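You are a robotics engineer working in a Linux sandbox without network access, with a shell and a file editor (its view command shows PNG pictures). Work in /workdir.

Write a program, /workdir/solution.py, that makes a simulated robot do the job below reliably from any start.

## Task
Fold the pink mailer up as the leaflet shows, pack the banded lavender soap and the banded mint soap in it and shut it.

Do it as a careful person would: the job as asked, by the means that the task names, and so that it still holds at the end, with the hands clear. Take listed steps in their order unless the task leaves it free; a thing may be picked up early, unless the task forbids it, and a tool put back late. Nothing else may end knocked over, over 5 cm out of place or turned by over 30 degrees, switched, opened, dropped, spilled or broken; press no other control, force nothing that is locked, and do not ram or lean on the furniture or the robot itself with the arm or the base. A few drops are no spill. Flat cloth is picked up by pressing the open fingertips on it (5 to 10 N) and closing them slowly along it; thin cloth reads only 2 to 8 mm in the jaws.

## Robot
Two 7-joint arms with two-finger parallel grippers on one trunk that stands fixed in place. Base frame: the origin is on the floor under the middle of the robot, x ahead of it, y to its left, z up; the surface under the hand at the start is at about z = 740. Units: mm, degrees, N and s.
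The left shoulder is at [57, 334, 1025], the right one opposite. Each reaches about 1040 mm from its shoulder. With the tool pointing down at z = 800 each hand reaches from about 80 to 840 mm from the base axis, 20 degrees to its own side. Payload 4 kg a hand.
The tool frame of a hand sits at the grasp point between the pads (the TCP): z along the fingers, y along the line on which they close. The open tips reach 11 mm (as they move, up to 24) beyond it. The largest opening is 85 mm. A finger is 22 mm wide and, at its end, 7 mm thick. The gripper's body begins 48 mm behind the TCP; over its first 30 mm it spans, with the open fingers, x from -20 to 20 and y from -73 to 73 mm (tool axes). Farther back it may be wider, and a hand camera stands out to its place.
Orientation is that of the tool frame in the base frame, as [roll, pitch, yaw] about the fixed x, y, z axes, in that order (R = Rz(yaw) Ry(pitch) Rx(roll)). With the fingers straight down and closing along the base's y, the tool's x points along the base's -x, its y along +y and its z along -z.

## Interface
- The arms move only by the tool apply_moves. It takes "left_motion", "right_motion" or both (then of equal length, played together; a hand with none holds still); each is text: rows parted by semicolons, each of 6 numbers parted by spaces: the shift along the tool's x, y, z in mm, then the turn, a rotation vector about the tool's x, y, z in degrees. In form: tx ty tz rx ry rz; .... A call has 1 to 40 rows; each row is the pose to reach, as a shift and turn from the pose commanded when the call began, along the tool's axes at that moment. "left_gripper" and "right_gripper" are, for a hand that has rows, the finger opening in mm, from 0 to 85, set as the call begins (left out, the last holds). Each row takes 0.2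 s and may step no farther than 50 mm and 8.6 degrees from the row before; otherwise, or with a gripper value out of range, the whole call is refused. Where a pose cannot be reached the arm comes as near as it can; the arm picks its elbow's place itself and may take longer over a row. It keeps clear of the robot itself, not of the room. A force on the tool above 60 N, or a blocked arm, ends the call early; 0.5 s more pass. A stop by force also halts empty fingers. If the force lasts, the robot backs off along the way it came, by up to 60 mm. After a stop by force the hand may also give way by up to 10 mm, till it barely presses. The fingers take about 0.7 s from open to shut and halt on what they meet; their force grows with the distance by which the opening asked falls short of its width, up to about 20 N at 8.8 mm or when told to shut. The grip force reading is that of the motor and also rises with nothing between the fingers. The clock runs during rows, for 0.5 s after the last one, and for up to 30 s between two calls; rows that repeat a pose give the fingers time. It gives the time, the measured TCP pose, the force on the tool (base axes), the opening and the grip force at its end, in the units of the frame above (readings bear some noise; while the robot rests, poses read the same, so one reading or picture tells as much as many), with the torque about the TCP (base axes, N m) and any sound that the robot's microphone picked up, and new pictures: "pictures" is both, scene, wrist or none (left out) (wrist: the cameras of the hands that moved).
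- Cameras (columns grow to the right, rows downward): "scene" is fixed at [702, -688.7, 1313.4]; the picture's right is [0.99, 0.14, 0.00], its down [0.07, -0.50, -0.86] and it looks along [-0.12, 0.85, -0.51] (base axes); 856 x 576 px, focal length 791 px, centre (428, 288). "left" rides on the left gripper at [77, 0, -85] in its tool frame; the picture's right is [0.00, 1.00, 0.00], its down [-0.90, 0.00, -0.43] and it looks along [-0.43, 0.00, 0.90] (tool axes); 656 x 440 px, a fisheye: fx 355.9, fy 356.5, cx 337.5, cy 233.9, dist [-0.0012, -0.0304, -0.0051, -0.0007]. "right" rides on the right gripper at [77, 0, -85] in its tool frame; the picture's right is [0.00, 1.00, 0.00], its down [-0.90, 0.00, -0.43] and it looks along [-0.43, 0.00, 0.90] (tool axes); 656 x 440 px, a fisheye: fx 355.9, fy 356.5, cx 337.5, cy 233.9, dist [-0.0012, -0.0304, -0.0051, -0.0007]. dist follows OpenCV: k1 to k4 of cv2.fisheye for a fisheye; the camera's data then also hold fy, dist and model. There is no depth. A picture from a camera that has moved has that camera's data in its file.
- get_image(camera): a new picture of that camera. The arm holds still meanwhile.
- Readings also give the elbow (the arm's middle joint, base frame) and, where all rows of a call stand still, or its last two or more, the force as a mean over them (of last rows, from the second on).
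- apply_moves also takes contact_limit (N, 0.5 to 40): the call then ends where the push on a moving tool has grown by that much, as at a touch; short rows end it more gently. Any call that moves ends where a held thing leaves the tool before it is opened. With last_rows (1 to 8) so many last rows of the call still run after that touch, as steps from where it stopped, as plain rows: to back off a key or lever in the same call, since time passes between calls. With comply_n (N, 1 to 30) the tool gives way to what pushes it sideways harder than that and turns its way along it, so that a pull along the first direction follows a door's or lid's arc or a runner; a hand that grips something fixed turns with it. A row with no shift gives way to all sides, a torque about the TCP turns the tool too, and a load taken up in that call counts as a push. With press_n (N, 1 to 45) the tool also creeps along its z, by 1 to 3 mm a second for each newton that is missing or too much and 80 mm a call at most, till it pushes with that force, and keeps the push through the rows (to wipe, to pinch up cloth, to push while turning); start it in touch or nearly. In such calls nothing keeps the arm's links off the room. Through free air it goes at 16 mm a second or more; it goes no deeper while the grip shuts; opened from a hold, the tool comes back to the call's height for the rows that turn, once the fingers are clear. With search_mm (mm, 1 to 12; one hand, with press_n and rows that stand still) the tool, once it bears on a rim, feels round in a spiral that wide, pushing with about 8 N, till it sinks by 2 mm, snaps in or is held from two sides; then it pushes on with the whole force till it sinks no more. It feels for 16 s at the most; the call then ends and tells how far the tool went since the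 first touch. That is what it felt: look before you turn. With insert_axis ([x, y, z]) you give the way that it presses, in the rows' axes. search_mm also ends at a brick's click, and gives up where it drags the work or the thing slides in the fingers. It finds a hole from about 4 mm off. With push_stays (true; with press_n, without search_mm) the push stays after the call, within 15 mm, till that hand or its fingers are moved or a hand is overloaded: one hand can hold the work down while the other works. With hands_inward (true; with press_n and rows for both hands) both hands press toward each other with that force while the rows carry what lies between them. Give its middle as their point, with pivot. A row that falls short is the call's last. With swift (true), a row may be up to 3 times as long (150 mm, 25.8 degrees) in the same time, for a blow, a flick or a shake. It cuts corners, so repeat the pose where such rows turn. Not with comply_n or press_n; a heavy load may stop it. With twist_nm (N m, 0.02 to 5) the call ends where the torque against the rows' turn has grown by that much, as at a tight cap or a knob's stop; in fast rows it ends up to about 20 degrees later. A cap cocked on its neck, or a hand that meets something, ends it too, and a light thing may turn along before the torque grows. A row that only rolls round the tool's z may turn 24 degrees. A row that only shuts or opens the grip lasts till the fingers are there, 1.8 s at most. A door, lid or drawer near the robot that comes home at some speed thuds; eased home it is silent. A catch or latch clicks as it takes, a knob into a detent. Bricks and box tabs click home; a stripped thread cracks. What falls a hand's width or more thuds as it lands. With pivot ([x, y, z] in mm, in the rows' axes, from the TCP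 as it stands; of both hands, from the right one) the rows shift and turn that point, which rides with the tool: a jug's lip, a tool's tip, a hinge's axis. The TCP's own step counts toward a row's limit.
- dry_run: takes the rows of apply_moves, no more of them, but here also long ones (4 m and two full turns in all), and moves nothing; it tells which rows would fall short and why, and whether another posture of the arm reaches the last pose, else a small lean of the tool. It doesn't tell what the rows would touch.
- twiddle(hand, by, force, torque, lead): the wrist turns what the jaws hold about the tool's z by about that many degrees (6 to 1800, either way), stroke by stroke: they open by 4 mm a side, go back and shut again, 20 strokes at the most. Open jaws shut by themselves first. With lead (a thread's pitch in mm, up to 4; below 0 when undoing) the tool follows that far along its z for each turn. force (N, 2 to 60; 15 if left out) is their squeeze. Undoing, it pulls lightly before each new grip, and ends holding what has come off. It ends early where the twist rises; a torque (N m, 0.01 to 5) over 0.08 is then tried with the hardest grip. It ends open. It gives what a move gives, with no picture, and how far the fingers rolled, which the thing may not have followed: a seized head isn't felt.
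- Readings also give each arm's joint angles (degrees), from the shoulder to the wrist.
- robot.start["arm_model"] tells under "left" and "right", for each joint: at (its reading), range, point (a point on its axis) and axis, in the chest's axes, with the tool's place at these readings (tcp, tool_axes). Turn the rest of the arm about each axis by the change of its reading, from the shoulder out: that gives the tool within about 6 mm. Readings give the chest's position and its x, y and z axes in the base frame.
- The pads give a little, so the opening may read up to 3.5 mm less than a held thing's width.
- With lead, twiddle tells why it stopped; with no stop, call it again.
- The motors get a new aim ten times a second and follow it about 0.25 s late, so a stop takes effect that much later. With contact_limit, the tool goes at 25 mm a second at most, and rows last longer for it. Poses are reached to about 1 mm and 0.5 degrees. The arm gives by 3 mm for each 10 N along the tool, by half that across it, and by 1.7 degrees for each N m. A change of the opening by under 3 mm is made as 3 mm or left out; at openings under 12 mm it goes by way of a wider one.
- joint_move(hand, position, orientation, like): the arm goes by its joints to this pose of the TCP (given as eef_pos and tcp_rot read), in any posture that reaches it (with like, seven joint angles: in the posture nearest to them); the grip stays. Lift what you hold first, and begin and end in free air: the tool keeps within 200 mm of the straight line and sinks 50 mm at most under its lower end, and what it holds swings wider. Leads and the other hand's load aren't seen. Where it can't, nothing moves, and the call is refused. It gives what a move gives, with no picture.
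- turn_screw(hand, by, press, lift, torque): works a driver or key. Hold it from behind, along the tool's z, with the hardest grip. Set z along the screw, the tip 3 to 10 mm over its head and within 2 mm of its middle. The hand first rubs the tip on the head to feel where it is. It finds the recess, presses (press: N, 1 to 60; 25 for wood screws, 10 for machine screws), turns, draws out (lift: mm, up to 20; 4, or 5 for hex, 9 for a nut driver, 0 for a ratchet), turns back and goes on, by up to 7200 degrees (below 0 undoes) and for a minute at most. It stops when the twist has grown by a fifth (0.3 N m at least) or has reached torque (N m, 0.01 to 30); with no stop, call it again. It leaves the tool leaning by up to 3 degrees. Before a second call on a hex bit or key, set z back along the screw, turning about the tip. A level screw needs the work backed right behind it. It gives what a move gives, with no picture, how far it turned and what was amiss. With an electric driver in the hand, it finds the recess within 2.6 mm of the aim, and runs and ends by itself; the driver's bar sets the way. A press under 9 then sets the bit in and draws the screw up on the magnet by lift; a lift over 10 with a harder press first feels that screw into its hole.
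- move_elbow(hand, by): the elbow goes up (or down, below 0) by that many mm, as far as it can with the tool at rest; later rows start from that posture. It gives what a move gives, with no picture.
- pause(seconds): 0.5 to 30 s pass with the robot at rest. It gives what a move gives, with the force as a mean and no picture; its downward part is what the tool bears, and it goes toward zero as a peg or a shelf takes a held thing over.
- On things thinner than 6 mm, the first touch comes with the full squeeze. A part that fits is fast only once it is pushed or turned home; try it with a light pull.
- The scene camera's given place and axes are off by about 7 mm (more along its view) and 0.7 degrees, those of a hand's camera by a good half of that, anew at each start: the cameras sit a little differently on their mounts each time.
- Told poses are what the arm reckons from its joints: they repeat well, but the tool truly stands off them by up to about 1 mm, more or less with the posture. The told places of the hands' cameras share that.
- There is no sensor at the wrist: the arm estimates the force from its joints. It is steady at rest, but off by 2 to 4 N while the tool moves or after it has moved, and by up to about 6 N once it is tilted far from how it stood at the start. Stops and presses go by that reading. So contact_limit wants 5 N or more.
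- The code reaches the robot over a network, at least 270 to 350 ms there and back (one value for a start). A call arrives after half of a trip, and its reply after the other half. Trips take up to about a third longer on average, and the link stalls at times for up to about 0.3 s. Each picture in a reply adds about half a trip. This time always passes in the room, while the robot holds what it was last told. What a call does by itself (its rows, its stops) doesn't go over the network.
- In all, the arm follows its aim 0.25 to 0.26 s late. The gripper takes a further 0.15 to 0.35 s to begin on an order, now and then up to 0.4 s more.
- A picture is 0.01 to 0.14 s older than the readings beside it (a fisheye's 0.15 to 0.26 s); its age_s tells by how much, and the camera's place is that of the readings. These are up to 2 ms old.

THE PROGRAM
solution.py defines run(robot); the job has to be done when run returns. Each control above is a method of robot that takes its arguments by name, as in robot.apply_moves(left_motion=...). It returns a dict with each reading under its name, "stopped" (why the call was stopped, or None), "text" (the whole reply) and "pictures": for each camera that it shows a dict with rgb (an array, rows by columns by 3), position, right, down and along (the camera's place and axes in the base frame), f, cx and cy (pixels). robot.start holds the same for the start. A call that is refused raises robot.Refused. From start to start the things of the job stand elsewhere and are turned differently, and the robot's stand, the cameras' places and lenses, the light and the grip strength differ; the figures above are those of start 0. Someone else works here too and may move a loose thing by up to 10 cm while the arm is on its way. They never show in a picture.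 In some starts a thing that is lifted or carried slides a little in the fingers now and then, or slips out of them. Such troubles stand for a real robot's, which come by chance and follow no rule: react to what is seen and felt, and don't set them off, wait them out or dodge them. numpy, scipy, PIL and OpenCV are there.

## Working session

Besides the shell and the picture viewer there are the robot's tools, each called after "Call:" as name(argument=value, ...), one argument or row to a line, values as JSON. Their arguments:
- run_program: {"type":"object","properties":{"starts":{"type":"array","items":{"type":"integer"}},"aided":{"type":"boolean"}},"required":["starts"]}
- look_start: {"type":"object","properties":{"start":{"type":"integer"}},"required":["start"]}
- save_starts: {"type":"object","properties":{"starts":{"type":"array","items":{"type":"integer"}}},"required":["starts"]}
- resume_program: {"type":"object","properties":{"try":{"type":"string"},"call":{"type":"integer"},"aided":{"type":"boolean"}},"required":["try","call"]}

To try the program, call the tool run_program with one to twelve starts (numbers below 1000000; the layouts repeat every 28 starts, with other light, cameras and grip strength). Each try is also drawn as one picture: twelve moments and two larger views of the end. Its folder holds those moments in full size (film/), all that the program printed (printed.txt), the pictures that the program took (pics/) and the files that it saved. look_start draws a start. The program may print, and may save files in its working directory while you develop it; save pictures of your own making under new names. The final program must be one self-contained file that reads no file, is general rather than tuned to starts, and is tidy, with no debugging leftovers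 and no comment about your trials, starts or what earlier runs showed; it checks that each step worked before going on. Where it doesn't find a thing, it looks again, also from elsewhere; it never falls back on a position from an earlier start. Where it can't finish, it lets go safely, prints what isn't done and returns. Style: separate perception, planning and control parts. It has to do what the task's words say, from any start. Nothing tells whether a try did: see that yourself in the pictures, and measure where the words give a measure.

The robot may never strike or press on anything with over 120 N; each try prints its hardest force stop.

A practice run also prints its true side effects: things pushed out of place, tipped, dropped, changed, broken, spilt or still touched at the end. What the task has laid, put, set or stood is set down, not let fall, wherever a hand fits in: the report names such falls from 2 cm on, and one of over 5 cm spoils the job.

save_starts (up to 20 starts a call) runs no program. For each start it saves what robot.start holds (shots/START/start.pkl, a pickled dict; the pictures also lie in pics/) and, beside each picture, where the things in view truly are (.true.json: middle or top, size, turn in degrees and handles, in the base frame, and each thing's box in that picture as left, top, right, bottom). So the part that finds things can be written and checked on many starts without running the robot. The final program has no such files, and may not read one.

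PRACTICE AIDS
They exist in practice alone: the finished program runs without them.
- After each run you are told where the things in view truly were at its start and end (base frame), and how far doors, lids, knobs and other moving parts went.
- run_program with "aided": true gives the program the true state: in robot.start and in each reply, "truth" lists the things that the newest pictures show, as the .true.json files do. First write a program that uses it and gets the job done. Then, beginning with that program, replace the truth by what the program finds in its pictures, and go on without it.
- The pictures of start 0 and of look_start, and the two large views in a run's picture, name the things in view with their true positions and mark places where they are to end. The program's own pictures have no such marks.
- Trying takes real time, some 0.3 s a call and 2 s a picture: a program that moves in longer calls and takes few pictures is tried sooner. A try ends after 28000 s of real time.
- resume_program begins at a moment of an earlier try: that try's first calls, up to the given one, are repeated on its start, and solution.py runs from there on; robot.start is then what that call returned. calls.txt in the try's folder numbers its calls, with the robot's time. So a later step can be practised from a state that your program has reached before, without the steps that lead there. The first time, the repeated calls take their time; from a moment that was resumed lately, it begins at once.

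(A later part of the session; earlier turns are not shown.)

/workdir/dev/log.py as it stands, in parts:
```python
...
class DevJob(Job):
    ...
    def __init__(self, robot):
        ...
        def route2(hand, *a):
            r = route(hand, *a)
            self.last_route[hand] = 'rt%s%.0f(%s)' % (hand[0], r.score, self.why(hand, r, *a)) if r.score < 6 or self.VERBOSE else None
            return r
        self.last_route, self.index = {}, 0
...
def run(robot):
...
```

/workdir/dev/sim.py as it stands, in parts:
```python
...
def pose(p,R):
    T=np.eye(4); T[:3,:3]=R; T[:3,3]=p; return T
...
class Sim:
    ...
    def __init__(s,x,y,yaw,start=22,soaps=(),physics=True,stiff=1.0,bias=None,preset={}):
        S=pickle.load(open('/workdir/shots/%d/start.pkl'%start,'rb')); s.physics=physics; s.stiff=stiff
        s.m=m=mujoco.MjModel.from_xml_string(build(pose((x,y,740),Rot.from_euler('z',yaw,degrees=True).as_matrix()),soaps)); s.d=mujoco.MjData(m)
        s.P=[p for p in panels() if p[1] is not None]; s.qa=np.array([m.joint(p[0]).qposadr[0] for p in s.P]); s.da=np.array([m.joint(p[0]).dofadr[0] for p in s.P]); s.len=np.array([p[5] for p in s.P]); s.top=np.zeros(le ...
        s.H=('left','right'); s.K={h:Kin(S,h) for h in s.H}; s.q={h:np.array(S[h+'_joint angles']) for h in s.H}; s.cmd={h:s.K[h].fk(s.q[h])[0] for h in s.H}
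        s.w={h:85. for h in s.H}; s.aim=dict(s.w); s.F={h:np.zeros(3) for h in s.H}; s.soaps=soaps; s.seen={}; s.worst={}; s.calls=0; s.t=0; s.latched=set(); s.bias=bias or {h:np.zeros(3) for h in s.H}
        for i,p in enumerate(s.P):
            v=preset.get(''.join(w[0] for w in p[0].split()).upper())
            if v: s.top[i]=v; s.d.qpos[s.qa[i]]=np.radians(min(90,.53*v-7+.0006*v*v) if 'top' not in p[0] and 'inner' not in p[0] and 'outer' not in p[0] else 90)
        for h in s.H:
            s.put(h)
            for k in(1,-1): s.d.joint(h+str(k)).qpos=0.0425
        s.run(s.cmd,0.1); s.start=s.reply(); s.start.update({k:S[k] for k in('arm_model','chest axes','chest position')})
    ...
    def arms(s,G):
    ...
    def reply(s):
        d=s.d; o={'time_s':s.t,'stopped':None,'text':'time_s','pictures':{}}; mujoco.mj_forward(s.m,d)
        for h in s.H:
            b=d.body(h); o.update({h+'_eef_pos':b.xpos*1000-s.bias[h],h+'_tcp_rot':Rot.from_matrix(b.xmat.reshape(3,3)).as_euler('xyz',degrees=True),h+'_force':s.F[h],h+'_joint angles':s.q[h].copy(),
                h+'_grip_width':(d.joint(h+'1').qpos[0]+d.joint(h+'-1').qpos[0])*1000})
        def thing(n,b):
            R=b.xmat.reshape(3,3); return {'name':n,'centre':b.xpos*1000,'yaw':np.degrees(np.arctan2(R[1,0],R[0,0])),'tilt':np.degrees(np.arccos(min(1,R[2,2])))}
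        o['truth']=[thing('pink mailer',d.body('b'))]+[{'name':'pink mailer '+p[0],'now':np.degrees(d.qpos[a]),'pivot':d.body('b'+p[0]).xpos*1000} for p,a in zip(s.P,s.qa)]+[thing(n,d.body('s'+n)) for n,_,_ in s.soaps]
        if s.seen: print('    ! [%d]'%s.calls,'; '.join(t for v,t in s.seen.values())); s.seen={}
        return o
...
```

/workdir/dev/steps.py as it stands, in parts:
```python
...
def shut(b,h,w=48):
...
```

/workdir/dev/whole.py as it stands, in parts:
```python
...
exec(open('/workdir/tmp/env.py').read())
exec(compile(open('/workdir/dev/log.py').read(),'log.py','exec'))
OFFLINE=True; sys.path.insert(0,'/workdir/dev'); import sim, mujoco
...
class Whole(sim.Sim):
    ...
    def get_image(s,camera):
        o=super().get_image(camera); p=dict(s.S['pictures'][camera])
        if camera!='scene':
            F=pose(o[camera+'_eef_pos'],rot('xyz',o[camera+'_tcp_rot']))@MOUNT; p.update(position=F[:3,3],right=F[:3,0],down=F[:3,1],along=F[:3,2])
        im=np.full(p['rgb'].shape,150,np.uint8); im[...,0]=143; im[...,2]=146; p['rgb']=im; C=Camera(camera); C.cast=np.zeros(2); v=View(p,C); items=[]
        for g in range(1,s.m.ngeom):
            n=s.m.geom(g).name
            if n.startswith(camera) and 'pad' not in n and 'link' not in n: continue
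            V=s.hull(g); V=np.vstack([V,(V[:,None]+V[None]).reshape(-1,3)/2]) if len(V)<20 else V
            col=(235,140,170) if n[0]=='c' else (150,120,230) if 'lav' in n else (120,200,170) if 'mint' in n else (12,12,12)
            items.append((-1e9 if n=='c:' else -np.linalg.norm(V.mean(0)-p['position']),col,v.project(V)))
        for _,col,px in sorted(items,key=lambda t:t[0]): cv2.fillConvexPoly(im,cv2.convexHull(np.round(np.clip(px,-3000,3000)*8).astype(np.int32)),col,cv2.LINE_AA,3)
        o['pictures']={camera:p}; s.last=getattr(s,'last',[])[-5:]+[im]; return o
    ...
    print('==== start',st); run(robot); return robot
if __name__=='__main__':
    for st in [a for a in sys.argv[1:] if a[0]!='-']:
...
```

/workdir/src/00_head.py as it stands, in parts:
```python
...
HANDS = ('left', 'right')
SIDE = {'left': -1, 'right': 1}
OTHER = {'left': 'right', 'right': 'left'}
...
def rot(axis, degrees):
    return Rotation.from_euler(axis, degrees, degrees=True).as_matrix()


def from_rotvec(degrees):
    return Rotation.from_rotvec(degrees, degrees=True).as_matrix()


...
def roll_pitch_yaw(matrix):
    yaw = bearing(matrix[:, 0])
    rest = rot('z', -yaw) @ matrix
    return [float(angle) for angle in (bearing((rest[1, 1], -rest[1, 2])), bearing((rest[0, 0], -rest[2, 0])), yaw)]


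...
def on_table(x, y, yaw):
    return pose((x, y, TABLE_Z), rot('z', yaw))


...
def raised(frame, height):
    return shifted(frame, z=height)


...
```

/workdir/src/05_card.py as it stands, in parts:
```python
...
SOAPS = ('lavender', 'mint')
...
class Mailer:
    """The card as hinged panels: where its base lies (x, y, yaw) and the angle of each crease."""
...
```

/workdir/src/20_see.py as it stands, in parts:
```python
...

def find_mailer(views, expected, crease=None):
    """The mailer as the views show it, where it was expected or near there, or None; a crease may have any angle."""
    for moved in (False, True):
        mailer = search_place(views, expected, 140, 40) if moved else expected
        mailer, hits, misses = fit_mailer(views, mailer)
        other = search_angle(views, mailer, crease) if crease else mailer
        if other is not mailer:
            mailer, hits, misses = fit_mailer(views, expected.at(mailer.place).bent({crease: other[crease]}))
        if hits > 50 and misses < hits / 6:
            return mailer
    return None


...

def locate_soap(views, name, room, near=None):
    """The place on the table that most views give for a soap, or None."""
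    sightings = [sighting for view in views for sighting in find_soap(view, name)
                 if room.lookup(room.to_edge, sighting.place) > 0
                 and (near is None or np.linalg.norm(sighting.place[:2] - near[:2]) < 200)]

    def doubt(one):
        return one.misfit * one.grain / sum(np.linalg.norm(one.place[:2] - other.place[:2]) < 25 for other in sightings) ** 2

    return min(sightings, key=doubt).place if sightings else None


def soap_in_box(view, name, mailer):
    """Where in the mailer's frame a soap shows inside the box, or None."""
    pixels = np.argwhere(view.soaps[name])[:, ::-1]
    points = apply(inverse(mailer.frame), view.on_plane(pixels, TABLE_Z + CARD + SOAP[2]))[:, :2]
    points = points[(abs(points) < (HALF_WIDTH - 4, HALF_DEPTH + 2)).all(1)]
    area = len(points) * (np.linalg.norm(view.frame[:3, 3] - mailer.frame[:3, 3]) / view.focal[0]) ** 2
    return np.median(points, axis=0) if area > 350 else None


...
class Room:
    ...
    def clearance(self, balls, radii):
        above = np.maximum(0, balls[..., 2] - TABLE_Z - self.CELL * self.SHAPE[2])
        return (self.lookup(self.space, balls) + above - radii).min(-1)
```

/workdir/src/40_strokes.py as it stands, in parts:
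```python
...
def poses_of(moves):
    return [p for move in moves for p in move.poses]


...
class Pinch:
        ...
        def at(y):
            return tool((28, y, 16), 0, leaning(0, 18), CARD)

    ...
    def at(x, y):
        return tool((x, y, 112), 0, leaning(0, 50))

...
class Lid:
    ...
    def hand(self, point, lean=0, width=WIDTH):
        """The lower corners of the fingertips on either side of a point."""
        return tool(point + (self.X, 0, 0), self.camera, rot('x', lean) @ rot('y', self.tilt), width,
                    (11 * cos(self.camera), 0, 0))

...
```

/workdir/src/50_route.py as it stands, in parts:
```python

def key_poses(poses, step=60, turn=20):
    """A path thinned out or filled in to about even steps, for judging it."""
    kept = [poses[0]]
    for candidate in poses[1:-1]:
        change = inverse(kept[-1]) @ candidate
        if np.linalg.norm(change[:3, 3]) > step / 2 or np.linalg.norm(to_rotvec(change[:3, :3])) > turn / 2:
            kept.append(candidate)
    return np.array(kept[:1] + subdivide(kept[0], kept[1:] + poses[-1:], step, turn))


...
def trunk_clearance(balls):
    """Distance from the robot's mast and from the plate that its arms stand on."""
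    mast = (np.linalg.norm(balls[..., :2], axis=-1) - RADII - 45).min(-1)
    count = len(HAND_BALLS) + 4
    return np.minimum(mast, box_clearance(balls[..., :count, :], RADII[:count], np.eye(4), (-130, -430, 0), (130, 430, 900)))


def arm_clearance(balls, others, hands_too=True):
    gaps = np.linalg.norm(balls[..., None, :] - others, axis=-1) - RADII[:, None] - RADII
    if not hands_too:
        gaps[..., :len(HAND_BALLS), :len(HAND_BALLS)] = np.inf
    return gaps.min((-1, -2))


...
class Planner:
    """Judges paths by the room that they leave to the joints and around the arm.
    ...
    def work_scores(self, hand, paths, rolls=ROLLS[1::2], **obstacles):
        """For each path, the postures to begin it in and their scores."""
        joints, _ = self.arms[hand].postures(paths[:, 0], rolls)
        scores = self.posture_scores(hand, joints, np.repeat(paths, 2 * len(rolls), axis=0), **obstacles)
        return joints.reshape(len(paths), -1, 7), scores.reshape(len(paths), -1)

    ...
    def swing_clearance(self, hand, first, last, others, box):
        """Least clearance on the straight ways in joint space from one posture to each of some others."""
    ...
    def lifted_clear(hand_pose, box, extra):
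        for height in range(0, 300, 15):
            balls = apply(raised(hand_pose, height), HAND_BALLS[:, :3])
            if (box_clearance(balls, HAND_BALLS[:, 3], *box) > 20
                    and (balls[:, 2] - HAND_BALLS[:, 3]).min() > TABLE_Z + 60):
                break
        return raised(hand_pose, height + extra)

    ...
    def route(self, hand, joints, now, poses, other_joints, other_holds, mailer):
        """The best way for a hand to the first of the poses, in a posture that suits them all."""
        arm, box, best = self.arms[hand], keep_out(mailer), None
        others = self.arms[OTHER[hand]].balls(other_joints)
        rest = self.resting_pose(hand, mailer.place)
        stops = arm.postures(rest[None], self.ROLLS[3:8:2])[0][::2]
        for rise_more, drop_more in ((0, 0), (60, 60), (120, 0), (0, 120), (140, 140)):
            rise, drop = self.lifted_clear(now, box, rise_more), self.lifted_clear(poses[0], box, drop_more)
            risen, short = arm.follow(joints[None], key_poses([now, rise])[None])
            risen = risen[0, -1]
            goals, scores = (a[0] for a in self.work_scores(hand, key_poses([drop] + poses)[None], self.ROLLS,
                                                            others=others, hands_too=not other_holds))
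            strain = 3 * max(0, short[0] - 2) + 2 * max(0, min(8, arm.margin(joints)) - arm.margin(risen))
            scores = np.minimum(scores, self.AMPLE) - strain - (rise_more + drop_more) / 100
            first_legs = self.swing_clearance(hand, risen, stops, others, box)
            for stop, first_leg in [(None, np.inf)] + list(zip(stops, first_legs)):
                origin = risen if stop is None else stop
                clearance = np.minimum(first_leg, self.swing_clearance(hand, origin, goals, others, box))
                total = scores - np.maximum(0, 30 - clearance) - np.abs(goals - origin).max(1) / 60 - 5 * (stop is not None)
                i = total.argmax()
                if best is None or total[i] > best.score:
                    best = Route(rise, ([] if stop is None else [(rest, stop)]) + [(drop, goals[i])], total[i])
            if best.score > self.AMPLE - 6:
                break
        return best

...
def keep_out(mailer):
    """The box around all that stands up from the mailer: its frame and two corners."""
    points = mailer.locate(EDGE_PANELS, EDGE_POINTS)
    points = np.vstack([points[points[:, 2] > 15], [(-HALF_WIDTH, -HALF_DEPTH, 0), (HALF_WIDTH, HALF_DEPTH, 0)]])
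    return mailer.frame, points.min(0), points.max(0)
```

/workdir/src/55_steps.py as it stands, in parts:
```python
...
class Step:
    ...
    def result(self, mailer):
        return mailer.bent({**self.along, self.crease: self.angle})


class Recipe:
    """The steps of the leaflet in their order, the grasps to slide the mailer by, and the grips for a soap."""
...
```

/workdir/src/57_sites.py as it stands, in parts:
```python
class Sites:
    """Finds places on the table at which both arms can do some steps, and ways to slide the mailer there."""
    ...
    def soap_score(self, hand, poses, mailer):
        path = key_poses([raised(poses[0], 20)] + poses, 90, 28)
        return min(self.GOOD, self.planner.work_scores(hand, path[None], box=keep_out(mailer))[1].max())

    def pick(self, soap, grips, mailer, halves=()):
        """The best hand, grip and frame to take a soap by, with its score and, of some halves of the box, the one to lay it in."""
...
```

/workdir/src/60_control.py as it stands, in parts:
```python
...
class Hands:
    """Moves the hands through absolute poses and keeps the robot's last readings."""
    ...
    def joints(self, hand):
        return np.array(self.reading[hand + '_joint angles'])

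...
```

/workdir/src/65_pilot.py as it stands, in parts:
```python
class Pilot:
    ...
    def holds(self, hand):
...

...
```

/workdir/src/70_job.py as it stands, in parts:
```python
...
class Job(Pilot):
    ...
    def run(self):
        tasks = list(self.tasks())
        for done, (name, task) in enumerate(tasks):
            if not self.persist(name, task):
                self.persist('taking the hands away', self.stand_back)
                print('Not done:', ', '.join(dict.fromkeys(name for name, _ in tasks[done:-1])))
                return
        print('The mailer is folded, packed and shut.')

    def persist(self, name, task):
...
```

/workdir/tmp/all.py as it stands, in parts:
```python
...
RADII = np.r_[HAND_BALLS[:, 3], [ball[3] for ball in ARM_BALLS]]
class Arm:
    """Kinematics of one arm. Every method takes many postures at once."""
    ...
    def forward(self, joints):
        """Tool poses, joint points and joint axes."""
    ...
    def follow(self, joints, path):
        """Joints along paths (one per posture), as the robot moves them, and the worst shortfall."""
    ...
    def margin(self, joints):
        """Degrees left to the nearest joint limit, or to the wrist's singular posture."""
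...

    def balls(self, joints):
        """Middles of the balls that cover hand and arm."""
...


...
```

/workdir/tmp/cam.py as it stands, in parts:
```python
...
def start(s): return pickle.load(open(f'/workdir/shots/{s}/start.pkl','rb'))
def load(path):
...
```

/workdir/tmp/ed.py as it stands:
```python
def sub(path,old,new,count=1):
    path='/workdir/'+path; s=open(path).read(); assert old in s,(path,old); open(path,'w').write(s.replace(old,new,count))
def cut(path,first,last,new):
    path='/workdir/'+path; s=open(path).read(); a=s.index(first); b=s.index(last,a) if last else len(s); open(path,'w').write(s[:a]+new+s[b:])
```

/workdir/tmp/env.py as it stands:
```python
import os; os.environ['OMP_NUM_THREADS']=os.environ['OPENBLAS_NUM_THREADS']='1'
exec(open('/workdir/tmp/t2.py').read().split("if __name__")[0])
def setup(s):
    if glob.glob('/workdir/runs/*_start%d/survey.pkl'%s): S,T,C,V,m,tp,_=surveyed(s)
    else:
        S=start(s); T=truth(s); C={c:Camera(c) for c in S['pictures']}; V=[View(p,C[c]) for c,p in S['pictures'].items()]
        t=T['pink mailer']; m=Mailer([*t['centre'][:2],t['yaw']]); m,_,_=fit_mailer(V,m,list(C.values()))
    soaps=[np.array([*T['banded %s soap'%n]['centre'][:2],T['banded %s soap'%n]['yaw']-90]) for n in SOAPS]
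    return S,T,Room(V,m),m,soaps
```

```bash
cd /workdir && cat > tmp/d1.py <<'EOF'
exec(open('/workdir/tmp/env.py').read())
import time
S,T,R,m,soaps=setup(21); P=Planner(S,R); K=Recipe(); X=Sites(P)
for place in [(440,330,-90),(380,330,-100)]:
  for i,st in enumerate(K.walls+K.lid):
    out=[]
    for w in st.ways[:2]:
        s=w[1]; F=on_table(*place); poses=poses_of(s.moves)
        out.append('%s %s'%(s.hand[0],' '.join('%d:%.0f'%(len(p),P.work_scores(s.hand,(F@p)[None],r)[1].max()) for p,r in [(key_poses([raised(poses[0],60)]+poses,a,b),r) for a,b,r in((90,28,P.ROLLS[1::2]),(60,16,P.ROLLS[1::2]),(20,6,P.ROLLS[1::2]),(20,6,P.ROLLS))])))
    print(st.crease,' | '.join(out))
EOF
python tmp/d1.py
```

```text
front wall l 7:3 10:3 26:2 26:2 | r 7:20 10:18 26:20 26:20
front wall l 7:4 8:4 25:4 25:4 | r 7:12 8:12 25:7 25:7
back wall l 12:-19 20:-19 51:-17 51:-17 | r 12:-440 20:-406 51:-422 51:-412
back wall l 15:-33 29:-33 63:-33 63:-33 | r 15:13 29:14 63:10 63:10
right back ear r 8:9 15:13 42:6 42:16
right front ear r 8:29 11:29 27:29 27:29
left back ear l 8:21 15:16 42:16 42:16
left front ear l 8:24 11:24 27:24 27:24
back wall l 6:18 7:18 20:18 20:18
left outer wall l 15:14 28:12 71:12 71:12
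right outer wall r 15:18 28:19 71:18 71:32
tuck flap l 16:-21 21:-21 53:-21 53:-21 | l 16:-21 21:-21 53:-21 53:-21
right wing r 9:15 16:14 38:15 38:15
left wing l 9:12 16:12 38:11 38:11
lid l 8:9 10:15 34:9 34:9 | l 8:-3 10:6 34:-3 34:-3
front wall l 7:-5 10:-5 26:-7 26:-6 | r 7:1 10:1 26:1 26:1
front wall l 7:-5 8:-5 25:-5 25:-5 | r 7:3 8:3 25:3 25:3
back wall l 12:8 20:8 51:8 51:8 | r 12:-160 20:-233 51:-160 51:-159
back wall l 15:6 29:6 63:6 63:7 | r 15:26 29:25 63:24 63:25
right back ear r 8:15 15:15 42:15 42:19
right front ear r 8:19 11:19 27:19 27:19
left back ear l 8:21 15:14 42:14 42:14
left front ear l 8:24 11:24 27:24 27:25
back wall l 6:15 7:15 20:15 20:16
left outer wall l 15:8 28:5 71:5 71:5
right outer wall r 15:11 28:9 71:10 71:20
tuck flap l 16:-21 21:-21 53:-21 53:-21 | l 16:-21 21:-21 53:-21 53:-21
right wing r 9:18 16:18 38:18 38:18
left wing l 9:12 16:11 38:11 38:11
lid l 8:9 10:14 34:9 34:10 | l 8:-6 10:2 34:-6 34:-6
```

```bash
cd /workdir && cat > tmp/d1.py <<'EOF'
exec(open('/workdir/tmp/env.py').read())
S,T,R,m,soaps=setup(21); P=Planner(S,R); K=Recipe(); X=Sites(P)
m=Mailer((440,330,-90))
for st in K.walls[:-1]: m=st.result(m)
g,s=K.walls[-1].ways[0]; F=m.frame; box=keep_out(m); print(box[1:])
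gp=[F@p for p in poses_of(g.moves)]
q,sc=P.work_scores('left',key_poses([P.lifted_clear(gp[0],box,0)]+gp)[None],P.ROLLS); print(sc.round())
poses=[F@p for p in poses_of(s.moves)]; drop=P.lifted_clear(poses[0],box,0); print(drop[:3,3])
print(P.work_scores('right',key_poses([drop]+poses)[None],P.ROLLS)[1].round())
for i in np.argsort(-sc[0])[:8]:
    c,_=P.arms['left'].follow(q[0,i][None],key_poses([P.lifted_clear(gp[0],box,0)]+gp)[None]); o=P.arms['left'].balls(c[0,-1])
    print(c[0,-1].round(),P.work_scores('right',key_poses([drop]+poses)[None],P.ROLLS,others=o,hands_too=False)[1].max().round())
EOF
python tmp/d1.py
```

```text
(array([-132. ,  -55.1,    0. ]), array([132. ,  62. , 229.4]))
[[33. 16. 32.  6. 32. -2. 32. -7. 32.  2. 31.  8. 31. 11. 31. 15. 30. 20. 30. 13. 27.  6.]]
[440.   89.  919.5]
[[ -20.  -43.  -19.  -46.  -15.  -49.  -12.  -51.   -8.  -53.   -0.  -56.   12.  -61.   21.  -68.   15.  -78.   15.  -94.   29. -112.]]
[ -64.   49.  -58.  112.   36.   47. -102.] 29.0
[-58.  43. -47. 113.  23.  43. -90.] 29.0
[-52.  39. -37. 113.  12.  41. -79.] 29.0
[-45.  36. -26. 113.   2.  40. -69.] 29.0
[-38.  34. -15. 113.  -8.  40. -59.] 29.0
[-29.  33.  -3. 114. -18.  42. -50.] 29.0
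[-20.  33.   9. 114. -27.  44. -41.] 29.0
[-11.  34.  22. 114. -35.  48. -33.] 29.0
```

```bash
cd /workdir && cat > tmp/e.py <<'EOF'
exec(open('/workdir/tmp/ed.py').read())
sub('dev/log.py','''            r = route(hand, *a)
''','''            r = route(hand, *a)
            if r.score < -8: pickle.dump((hand, a[:-1], a[-1].place, a[-1].angles), open('%sroute_%03d.pkl' % ('/workdir/tmp/' * OFFLINE, self.n), 'wb'))
''')
sub('src/50_route.py','def key_poses(poses, step=60, turn=20):','def key_poses(poses, step=60, turn=16):')
sub('src/55_steps.py','+ poses, 90, 28)','+ poses)')
sub('src/57_sites.py','+ poses, 90, 28)','+ poses)')
EOF
python tmp/e.py;  (python dev/whole.py -w 21 > tmp/o21.txt 2>&1 & python dev/whole.py -w 19 > tmp/o2.txt 2>&1; wait); cut -c1-330 tmp/o21.txt tmp/o2.txt | grep -v "lid wing|"; ls tmp/route*
```

```text
==== start 21
[0 0s] finding the things: [558. 363.   9.]  l [343. 551. -80.] m [ 870.  585. -223.]
    ! [20] c:left outer wall|left:pad1 46.9N
[0 0s] front wall: pick l l t0 s50 sc14 w50 G12l L18r e(0.9 -1.0 0.1) slidel [558. 362.   9.]>[400. 330. -90.] L23r e(0.6 0.2 -0.2) G24l L30r e(0.7 0.3 -0.1) S30r L39r FW=38 e(0.6 1.2 -0.1)
[39 73s] front wall: G40l L46r e(0.7 0.6 0.0) S46r L55r FW=76 e(0.9 -0.6 0.1)
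    ! [87] left j6=110
[55 96s] back wall: G56r L67l e(0.5 1.2 0.1) FW76/90 slider [413. 323. -79.]>[400. 330. -90.] L72l e(0.5 1.5 0.2) FW76/90 G74r L80l e(-0.3 1.0 -0.0) S80l L91l BW=24 e(-0.5 -0.3 -0.1)
[91 186s] back wall: G92l L101r e(0.4 1.1 0.0) G102l L108r e(0.5 0.6 0.1) S108r L118r BW=80 e(0.4 1.8 -0.0)
[118 254s] right back ear: G119r L127l e(-0.2 3.0 0.4) FW76/90 slider [405. 329. -93.]>[440. 330. -90.] L132l e(-0.3 2.5 0.3) FW76/90 G134l rtr-40(sw-26) L140r e(-0.2 -0.1 -0.0) FW76/90
Trouble in folding the right back ear: the right arm has no free way
    ! [162] right sing=7; right pole 107
    ! [164] right pole 107; right sing=6
[144 321s] right back ear: L151r RBE=-1 e(0.6 1.6 0.1) G151l L159r e(0.4 0.8 -0.1) FW76/90 S159r L169r RBE=82 e(0.4 0.7 -0.2) FW76/90
[169 381s] right front ear: S169r L179r RFE=82 e(0.7 1.3 -0.2) FW76/90
[179 408s] left back ear: G181r L191l e(0.2 2.0 0.2) FW76/90 S191l L201l LBE=79 e(0.3 1.8 0.3) FW76/90 LBE79/86
[201 456s] left front ear: S201l L211l LFE=80 e(0.3 1.3 0.1) FW76/90 LBE79/86
[211 480s] back wall: S211l L220l BW=80 e(-0.1 1.2 0.2) FW76/90 LBE79/86
[220 503s] left outer wall: S220l L241l LOW=87 e(-0.6 0.3 0.1) BW88/80 LWT92/85
[241 552s] right outer wall: G243l L251r e(0.4 -0.4 0.3) BW88/80 LWT92/85 S251r rtr-47(j-44 t-16)
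Trouble in folding the right outer wall: the right arm has no free way
[253 568s] right outer wall: L256r ROW=-0 e(0.5 -0.3 0.2) BW88/80 LWT92/85 G256l L263r e(0.4 -0.4 0.3) BW88/80 LWT92/85 S263r rtr-48(j-44 t-16)
Trouble in folding the right outer wall: the right arm has no free way
[265 577s] right outer wall: L268r ROW=-0 e(0.5 -0.2 0.2) BW88/80 LWT92/85 G268l L275r e(0.5 -0.4 0.3) BW88/80 LWT92/85 S275r rtr-48(j-44 t-16)
Trouble in folding the right outer wall: the right arm has no free way
[277 586s] right outer wall: L280r ROW=-0 e(0.5 -0.3 0.2) BW88/80 LWT92/85 G280l L287r e(0.5 -0.4 0.3) BW88/80 LWT92/85 S287r rtr-47(j-44 t-16)
Trouble in folding the right outer wall: the right arm has no free way
[287 594s] taking the hands away:
Not done: folding the right outer wall, packing the lavender soap, packing the mint soap, folding the tuck flap, folding the right wing, folding the left wing, folding the lid
FW90 BW80 L0 TF-0 LOW89 LWT85 LIW90 LFE90 LBE90 LW-0 ROW-0 RWT-0 RIW0 RFE81 RBE85 RW-0
calls 292 sim 608 real 110 {'apply_moves': [197, 383], 'joint_move': [26, 186], 'pause': [6, 32]}
==== start 19
[0 0s] finding the things: [ 455. -587.  -44.]  l [ 605. -272.  -36.] m [ 695. -720.   15.]
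    ! [19] c:right outer wall|right:pad1 43.2N
[0 0s] front wall: pick l r t0 s50 sc14 w50 G11r L17l e(-0.8 -1.1 -0.1) slider [ 454. -587.  -44.]>[ 400. -330.  -90.] L22l e(0.5 -0.7 0.1) G23r L29l e(0.8 -0.8 0.1) S29l L38l FW=39 e(0.6 -0.3 0.1)
[38 73s] front wall: G39r L45l e(0.6 -0.2 -0.0) S45l L54l FW=80 e(0.9 -1.1 0.0)
[54 96s] back wall: G55l rtl5(j11) L66r e(1.2 -0.9 0.1) FW80/90 slidel [ 405. -339.  -90.]>[ 420. -300.  -60.] L71r e(0.9 -1.3 0.1) FW80/90 G73r L82l e(-0.4 -1.2 -0.1) G83r L89l e(-0.4 -1.1 -0.1) S89l L99l BW=26 e(0.0 -0.8 -0.1)
    ! [104] c:front wall|left:knuckles 0.7N
[99 202s] back wall: G100l L110r e(0.5 0.7 0.0) FW80/87 slidel [ 421. -295.  -62.]>[ 460. -300.  -80.] L115r e(0.5 0.4 0.0) FW80/87 G117r L125l e(-0.7 -1.6 -0.1) S125l L135l BW=79 e(-0.7 -1.4 -0.1)
[135 291s] right back ear: G136l L144r e(1.3 -1.8 0.3) FW80/90 S144r rtr5(j11 x2) L156r RBE=79 e(1.6 -1.7 0.3) FW80/90
    ! [173] right j6=111
[156 358s] right front ear: G158l L167r e(1.6 -1.7 0.3) FW80/90 S167r L177r RFE=81 e(1.3 -1.4 0.3) FW80/90
    ! [196] left sing=9
[177 392s] left back ear: G179r L189l e(0.9 -1.2 0.1) FW80/90 S189l rtl-11(up-18) L200l LBE=78 e(0.4 -1.1 0.1) FW80/90
[200 461s] left front ear: S200l L210l LFE=81 e(0.1 -0.3 0.1) FW80/90
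[210 497s] back wall: S210l L219l BW=79 e(1.0 -0.9 0.1) FW80/90
[219 521s] left outer wall: S219l L239l LOW=85 e(0.3 -1.0 0.2) BW88/80
    ! [273] c:right wall top|right:pad-1 41.3N
    ! [274] c:right wall top|right:pad-1 40.6N; c:tuck flap|right:camera 4.5N
[239 563s] right outer wall: G241l L250r e(1.7 -1.4 0.4) FW89/81 BW88/81 G252l L259r e(1.7 -1.4 0.4) FW89/81 BW88/81 S259r L280r ROW=88 e(2.0 -1.3 0.3)
[280 653s] packing the lavender soap: G282l L292r e(1.3 -1.8 0.4) slidel [ 454. -301.  -77.]>[ 420. -330.  -80.] L297r e(1.4 -1.7 0.4) pick l r t8 s50 sc14 w50 L317r e(2.0 -1.3 0.3)
[317 747s] packing the mint soap: pick m r t20 s50 sc14 w50 pick m r t8 s50 sc13 w50 rtr4(j10) L345r e(2.0 -1.3 0.3)
[345 824s] tuck flap: G345r L353l e(-0.4 -1.5 0.0) S353l L367l TF=56 e(-0.6 -1.6 0.1)
[367 874s] right wing: G369l L378r e(2.7 -1.3 0.3) S378r L389r RW=99 e(2.6 -1.3 0.3)
[389 935s] left wing: G391r L400l e(-0.8 -1.5 -0.0) G402r L409l e(-0.7 -1.5 0.0) S409l L420l LW=97 e(-0.9 -1.5 0.1)
    ! [427] left j7=180
    ! [428] left j7=180
    ! [429] left j7=179
    ! [430] left j7=170
    ! [431] left j7=168
[420 994s] lid: L425l e(-0.3 -1.3 0.1) S425l rtl-13(j-5 sw26) L439l L=50 e(3.0 -1.6 -0.2) TF88/57 LW90/101 RW90/101
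Trouble in folding the lid: it stands at 50 degrees
    ! [446] left j5=-170
    ! [447] left j5=-170
    ! [448] left j5=-170
    ! [449] left j5=-169
    ! [450] left j5=-169; left j7=-193; left pole 88
    ! [451] left j7=-191; left pole 111
[439 1050s] lid: L442l L=52 e(3.8 -2.9 -0.9) TF88/57 LW90/101 RW90/101 L445l e(3.8 -3.1 -1.0) TF88/57 LW90/101 RW90/101 S445l rtl-13(j-11) L458l L=52 e(3.8 -2.9 -1.0) TF88/57 LW90/101 RW90/101
Trouble in folding the lid: it stands at 52 degrees
[458 1087s] lid: L461l L=50 e(-0.1 -1.5 0.1) TF88/57 LW90/101 RW90/101 L464l e(3.6 -2.8 -0.9) TF88/57 LW90/101 RW90/101 L467l e(-0.1 -1.5 0.1) TF88/57 LW90/101 RW90/101 L470l e(3.5 -2.7 -0.8) TF88/57 LW90/101 RW90/101 L473l e(-0.2 -1.5 0.1) TF88/57 LW90/101 RW90/101
Trouble in folding the lid: the mailer doesn't stay where it is
[473 1094s] lid: L476l L=52 e(3.6 -2.8 -0.9) TF88/57 LW90/101 RW90/101 L479l e(-0.1 -1.5 0.1) TF88/57 LW90/101 RW90/101 L482l e(3.6 -2.8 -0.9) TF88/57 LW90/101 RW90/101 L485l e(-0.1 -1.5 0.1) TF88/57 LW90/101 RW90/101 L488l e(3.6 -2.8 -0.9) TF88/57 LW90/101 RW90/101
Trouble in folding the lid: the mailer doesn't stay where it is
[488 1100s] taking the hands away:
Not done: folding the lid
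FW91 BW88 L47 TF57 LOW89 LWT85 LIW89 LFE90 LBE90 LW101 ROW89 RWT85 RIW89 RFE90 RBE90 RW101
calls 489 sim 1113 real 160 {'apply_moves': [314, 597], 'joint_move': [54, 440], 'pause': [11, 68]}
tmp/route_140.pkl
tmp/route_195.pkl
tmp/route_251.pkl
tmp/route_263.pkl
tmp/route_275.pkl
tmp/route_287.pkl
tmp/route_305.pkl
tmp/route_425.pkl
tmp/route_426.pkl
tmp/route_445.pkl
```

```bash
cd /workdir && cat > dev/dry.py <<'EOF'
"""Whole job, kinematics only. usage: dry.py [-v] start..."""
import os; os.environ['OMP_NUM_THREADS']=os.environ['OPENBLAS_NUM_THREADS']='1'
exec(open('/workdir/tmp/env.py').read())
exec(compile(open('/workdir/dev/log.py').read(),'log.py','exec'))
OFFLINE=True
class Stub:
    class Refused(Exception): pass
    def __init__(s,S):
        s.A={h:Arm(S,h) for h in HANDS}; s.q={h:np.array(S[h+'_joint angles']) for h in HANDS}; s.cmd={h:s.A[h].forward(s.q[h][None])[0][0] for h in HANDS}
        s.t=0; s.w={h:85 for h in HANDS}; s.start={**S,**s.reply()}; s.job=None; s.seen={}
    def reply(s,text=''):
        o={'time_s':s.t,'stopped':None,'text':text}
        for h in HANDS: o.update({h+'_eef_pos':s.cmd[h][:3,3],h+'_tcp_rot':roll_pitch_yaw(s.cmd[h][:3,:3]),h+'_joint angles':s.q[h].copy(),h+'_grip_width':s.w[h]})
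        return o
    def check(s,h,C):
        A=s.A[h]; B=A.balls(C); O=s.A[OTHER[h]].balls(s.q[OTHER[h]]); J=s.job
        lim=np.minimum(C-A.low,A.high-C).min(0); j=lim.argmin()
        for k,v,th in (('j%d'%(j+1),lim[j],6),('mg',A.margin(C).min(),3),('arms',arm_clearance(B,O,not J.holds(OTHER[h])).min(),5),('room',J.planner.room.clearance(B,RADII).min(),0),('trunk',trunk_clearance(B).min(),5)):
            if v<th: J.say('!%d%s:%s=%.0f'%(J.n,h[0],k,v)); J.bad.append(v)
    def apply_moves(s,contact_limit=None,**kw):
        text=''
        for h in HANDS:
            if kw.get(h+'_motion'):
                v=np.array([r.split() for r in kw[h+'_motion'].split(';')],float); rows=np.array([s.cmd[h]@pose(r[:3],from_rotvec(r[3:])) for r in v])
                (C,),(sh,)=s.A[h].follow(s.q[h][None],rows[None]); s.q[h]=C[-1]; s.cmd[h]=rows[-1]; s.check(h,C)
                if sh>3: s.job.say('!short%.0f'%sh); s.job.bad.append(-sh)
        s.t+=len(rows)*.2+.85; return s.reply(text)
    def joint_move(s,hand,position,orientation,like):
        like=np.array(like); s.t+=abs(like-s.q[hand]).max()/20+1.3; s.check(hand,np.linspace(s.q[hand],like,20)); s.q[hand]=like; s.cmd[hand]=pose(position,rot('xyz',orientation)); return s.reply()
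    def pause(s,seconds): s.t+=seconds+.3; return s.reply()
play0=Hands.play
Hands.play=lambda s,h,moves,F,carrying=False: play0(s,h,[replace(m,holds=None,push=0) for m in moves],F,carrying)
def dry(st,seed=0):
    S,T,R,m,soaps=setup(st); t=T['pink mailer']; robot=Stub(start(st)); rng=np.random.default_rng(seed+st); g=globals()
    class J(DevJob):
        bad=[]; kick=np.zeros(3); slides=0
        def survey(s): s.mailer=Mailer((*t['centre'][:2],t['yaw'])); s.planner.room=R; s.soaps=dict(zip(SOAPS,soaps)); s.laid={}
        def view(s,c): robot.t+=.5; s.n+=1
        def perform(s,stroke,*a,**k):
            super().perform(stroke,*a,**k)
            if not isinstance(stroke,Grasp) and s.mailer['right back ear']<10: s.kick=rng.normal(0,1,3)*(2,2,3)
        def slide(s,*a): s.slides+=1; super().slide(*a)
        def put_down(s,pick,laid,o):
            super().put_down(pick,laid,o)
            if np.linalg.norm(laid[:2,3]-s.mailer.place[:2])<70: s.laid[pick.name]=np.array([40*SIDE[pick.half],0])
        def say(s,text):
            if '-v' in sys.argv or text[0] in '!' or text.startswith(('rt','slide','pick')): super().say(text)
        def flush(s):
            if '-v' in sys.argv: super().flush()
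    job=robot.job=J(robot)
    def fm(views,expected,*a,**k):
        m=expected.at(expected.place+job.kick); job.kick=np.zeros(3); return m
    g['find_mailer']=fm; g['locate_soap']=lambda v,name,room,near=None: near if near is not None else dict(zip(SOAPS,soaps))[name]
    g['soap_in_box']=lambda v,name,m: job.laid.get(name)
    t0=time.time()
    import io,contextlib; out=io.StringIO()
    with contextlib.redirect_stdout(sys.stdout if '-v' in sys.argv else out):
        try: job.run()
        except Exception: print(traceback.format_exc()[-900:])
    text=out.getvalue().replace('The mailer is folded, packed and shut.\n','ok').replace('\n',' / ')
    print('== %d %s sim %.0f cpu %.0f jm %s: %s %s'%(st,m.place.round(),robot.t,time.time()-t0,job.spent.get('joint_move'),' '.join(job.line).replace('. ',' ').replace('.]',']').replace('[ ','[').replace('  ',' '),text),flush=True)
if __name__=='__main__':
    for st in [a for a in sys.argv[1:] if a[0]!='-']: dry(int(st))
EOF
cat > tmp/d1.py <<'EOF'
exec(open('/workdir/tmp/env.py').read())
S,T,R,m,soaps=setup(21); P=Planner(S,R)
hand,a,place,ang=pickle.load(open('/workdir/tmp/route_251.pkl','rb')); m=Mailer(place,ang); joints,now,poses,oj,oh=a
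print(joints.round(),oj.round(),place); box=keep_out(m); drop=P.lifted_clear(poses[0],box,0); o=P.arms['left'].balls(oj)
q,sc=P.work_scores('right',key_poses([drop]+poses)[None],P.ROLLS,others=o,hands_too=False)
sw=P.swing_clearance(hand,joints,q[0],o,box)
for x in zip(q[0].round(),sc[0].round(),sw.round()): print(*x)
EOF
python tmp/d1.py; python dev/dry.py 22
```

```text
[ 92.  28.  57.  75. 148. -66. -36.] [-61.  47. -53. 111.  30.  46. -96.] [448.2 330.7 -90. ]
[ 78.  58.  75.  71. -55.  88.  78.] -17.0 -135.0
[  78.   58.   75.   71.  125.  -88. -102.] -43.0 -2.0
[ 75.  51.  60.  71. -43.  81.  72.] -15.0 -117.0
[  75.   51.   60.   71.  137.  -81. -109.] -46.0 12.0
[ 69.  46.  45.  71. -32.  75.  65.] -11.0 -102.0
[  69.   46.   45.   71.  148.  -75. -115.] -49.0 26.0
[ 62.  43.  30.  70. -21.  72.  57.] -8.0 -90.0
[  62.   43.   30.   70.  159.  -72. -123.] -51.0 31.0
[ 55.  42.  15.  70. -11.  70.  50.] -3.0 -79.0
[  55.   42.   15.   70.  169.  -70. -130.] -53.0 31.0
[47. 41.  0. 70. -0. 69. 43.] 5.0 -69.0
[  47.   41.    0.   70.  180.  -69. -137.] -57.0 30.0
[ 40.  42. -15.  69.  11.  70.  36.] 17.0 -59.0
[  40.   42.  -15.   69. -169.  -70. -145.] -62.0 -225.0
[ 32.  45. -30.  69.  22.  72.  28.] 20.0 -50.0
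[  33.   45.  -30.   69. -158.  -72. -152.] -68.0 -207.0
[ 26.  49. -45.  68.  33.  75.  21.] 14.0 -43.0
[  26.   49.  -45.   68. -147.  -75. -159.] -78.0 -187.0
[ 22.  54. -60.  68.  45.  81.  14.] 14.0 -39.0
[  22.   54.  -60.   68. -135.  -81. -166.] -93.0 -167.0
[ 19.  61. -75.  68.  58.  88.   8.] 28.0 -43.0
[  19.   61.  -75.   68. -122.  -88. -172.] -110.0 -158.0
== 22 [385.  85. -85.] sim 586 cpu 12 jm [24, 171]: rtr3(sw20) slider [387 89 -92]>[480 240 -100] rtr-59(j-56) rtr-59(j-56) rtr-59(j-56) rtr-59(j-56) Trouble in folding the right outer wall: the right arm has no free way / Trouble in folding the right outer wall: the right arm has no free way / Trouble in folding the right outer wall: the right arm has no free way / Trouble in folding the right outer wall: the right arm has no free way / Not done: folding the right outer wall, packing the lavender soap, packing the mint soap, folding the tuck flap, folding the right wing, folding the left wing, folding the lid / 
```

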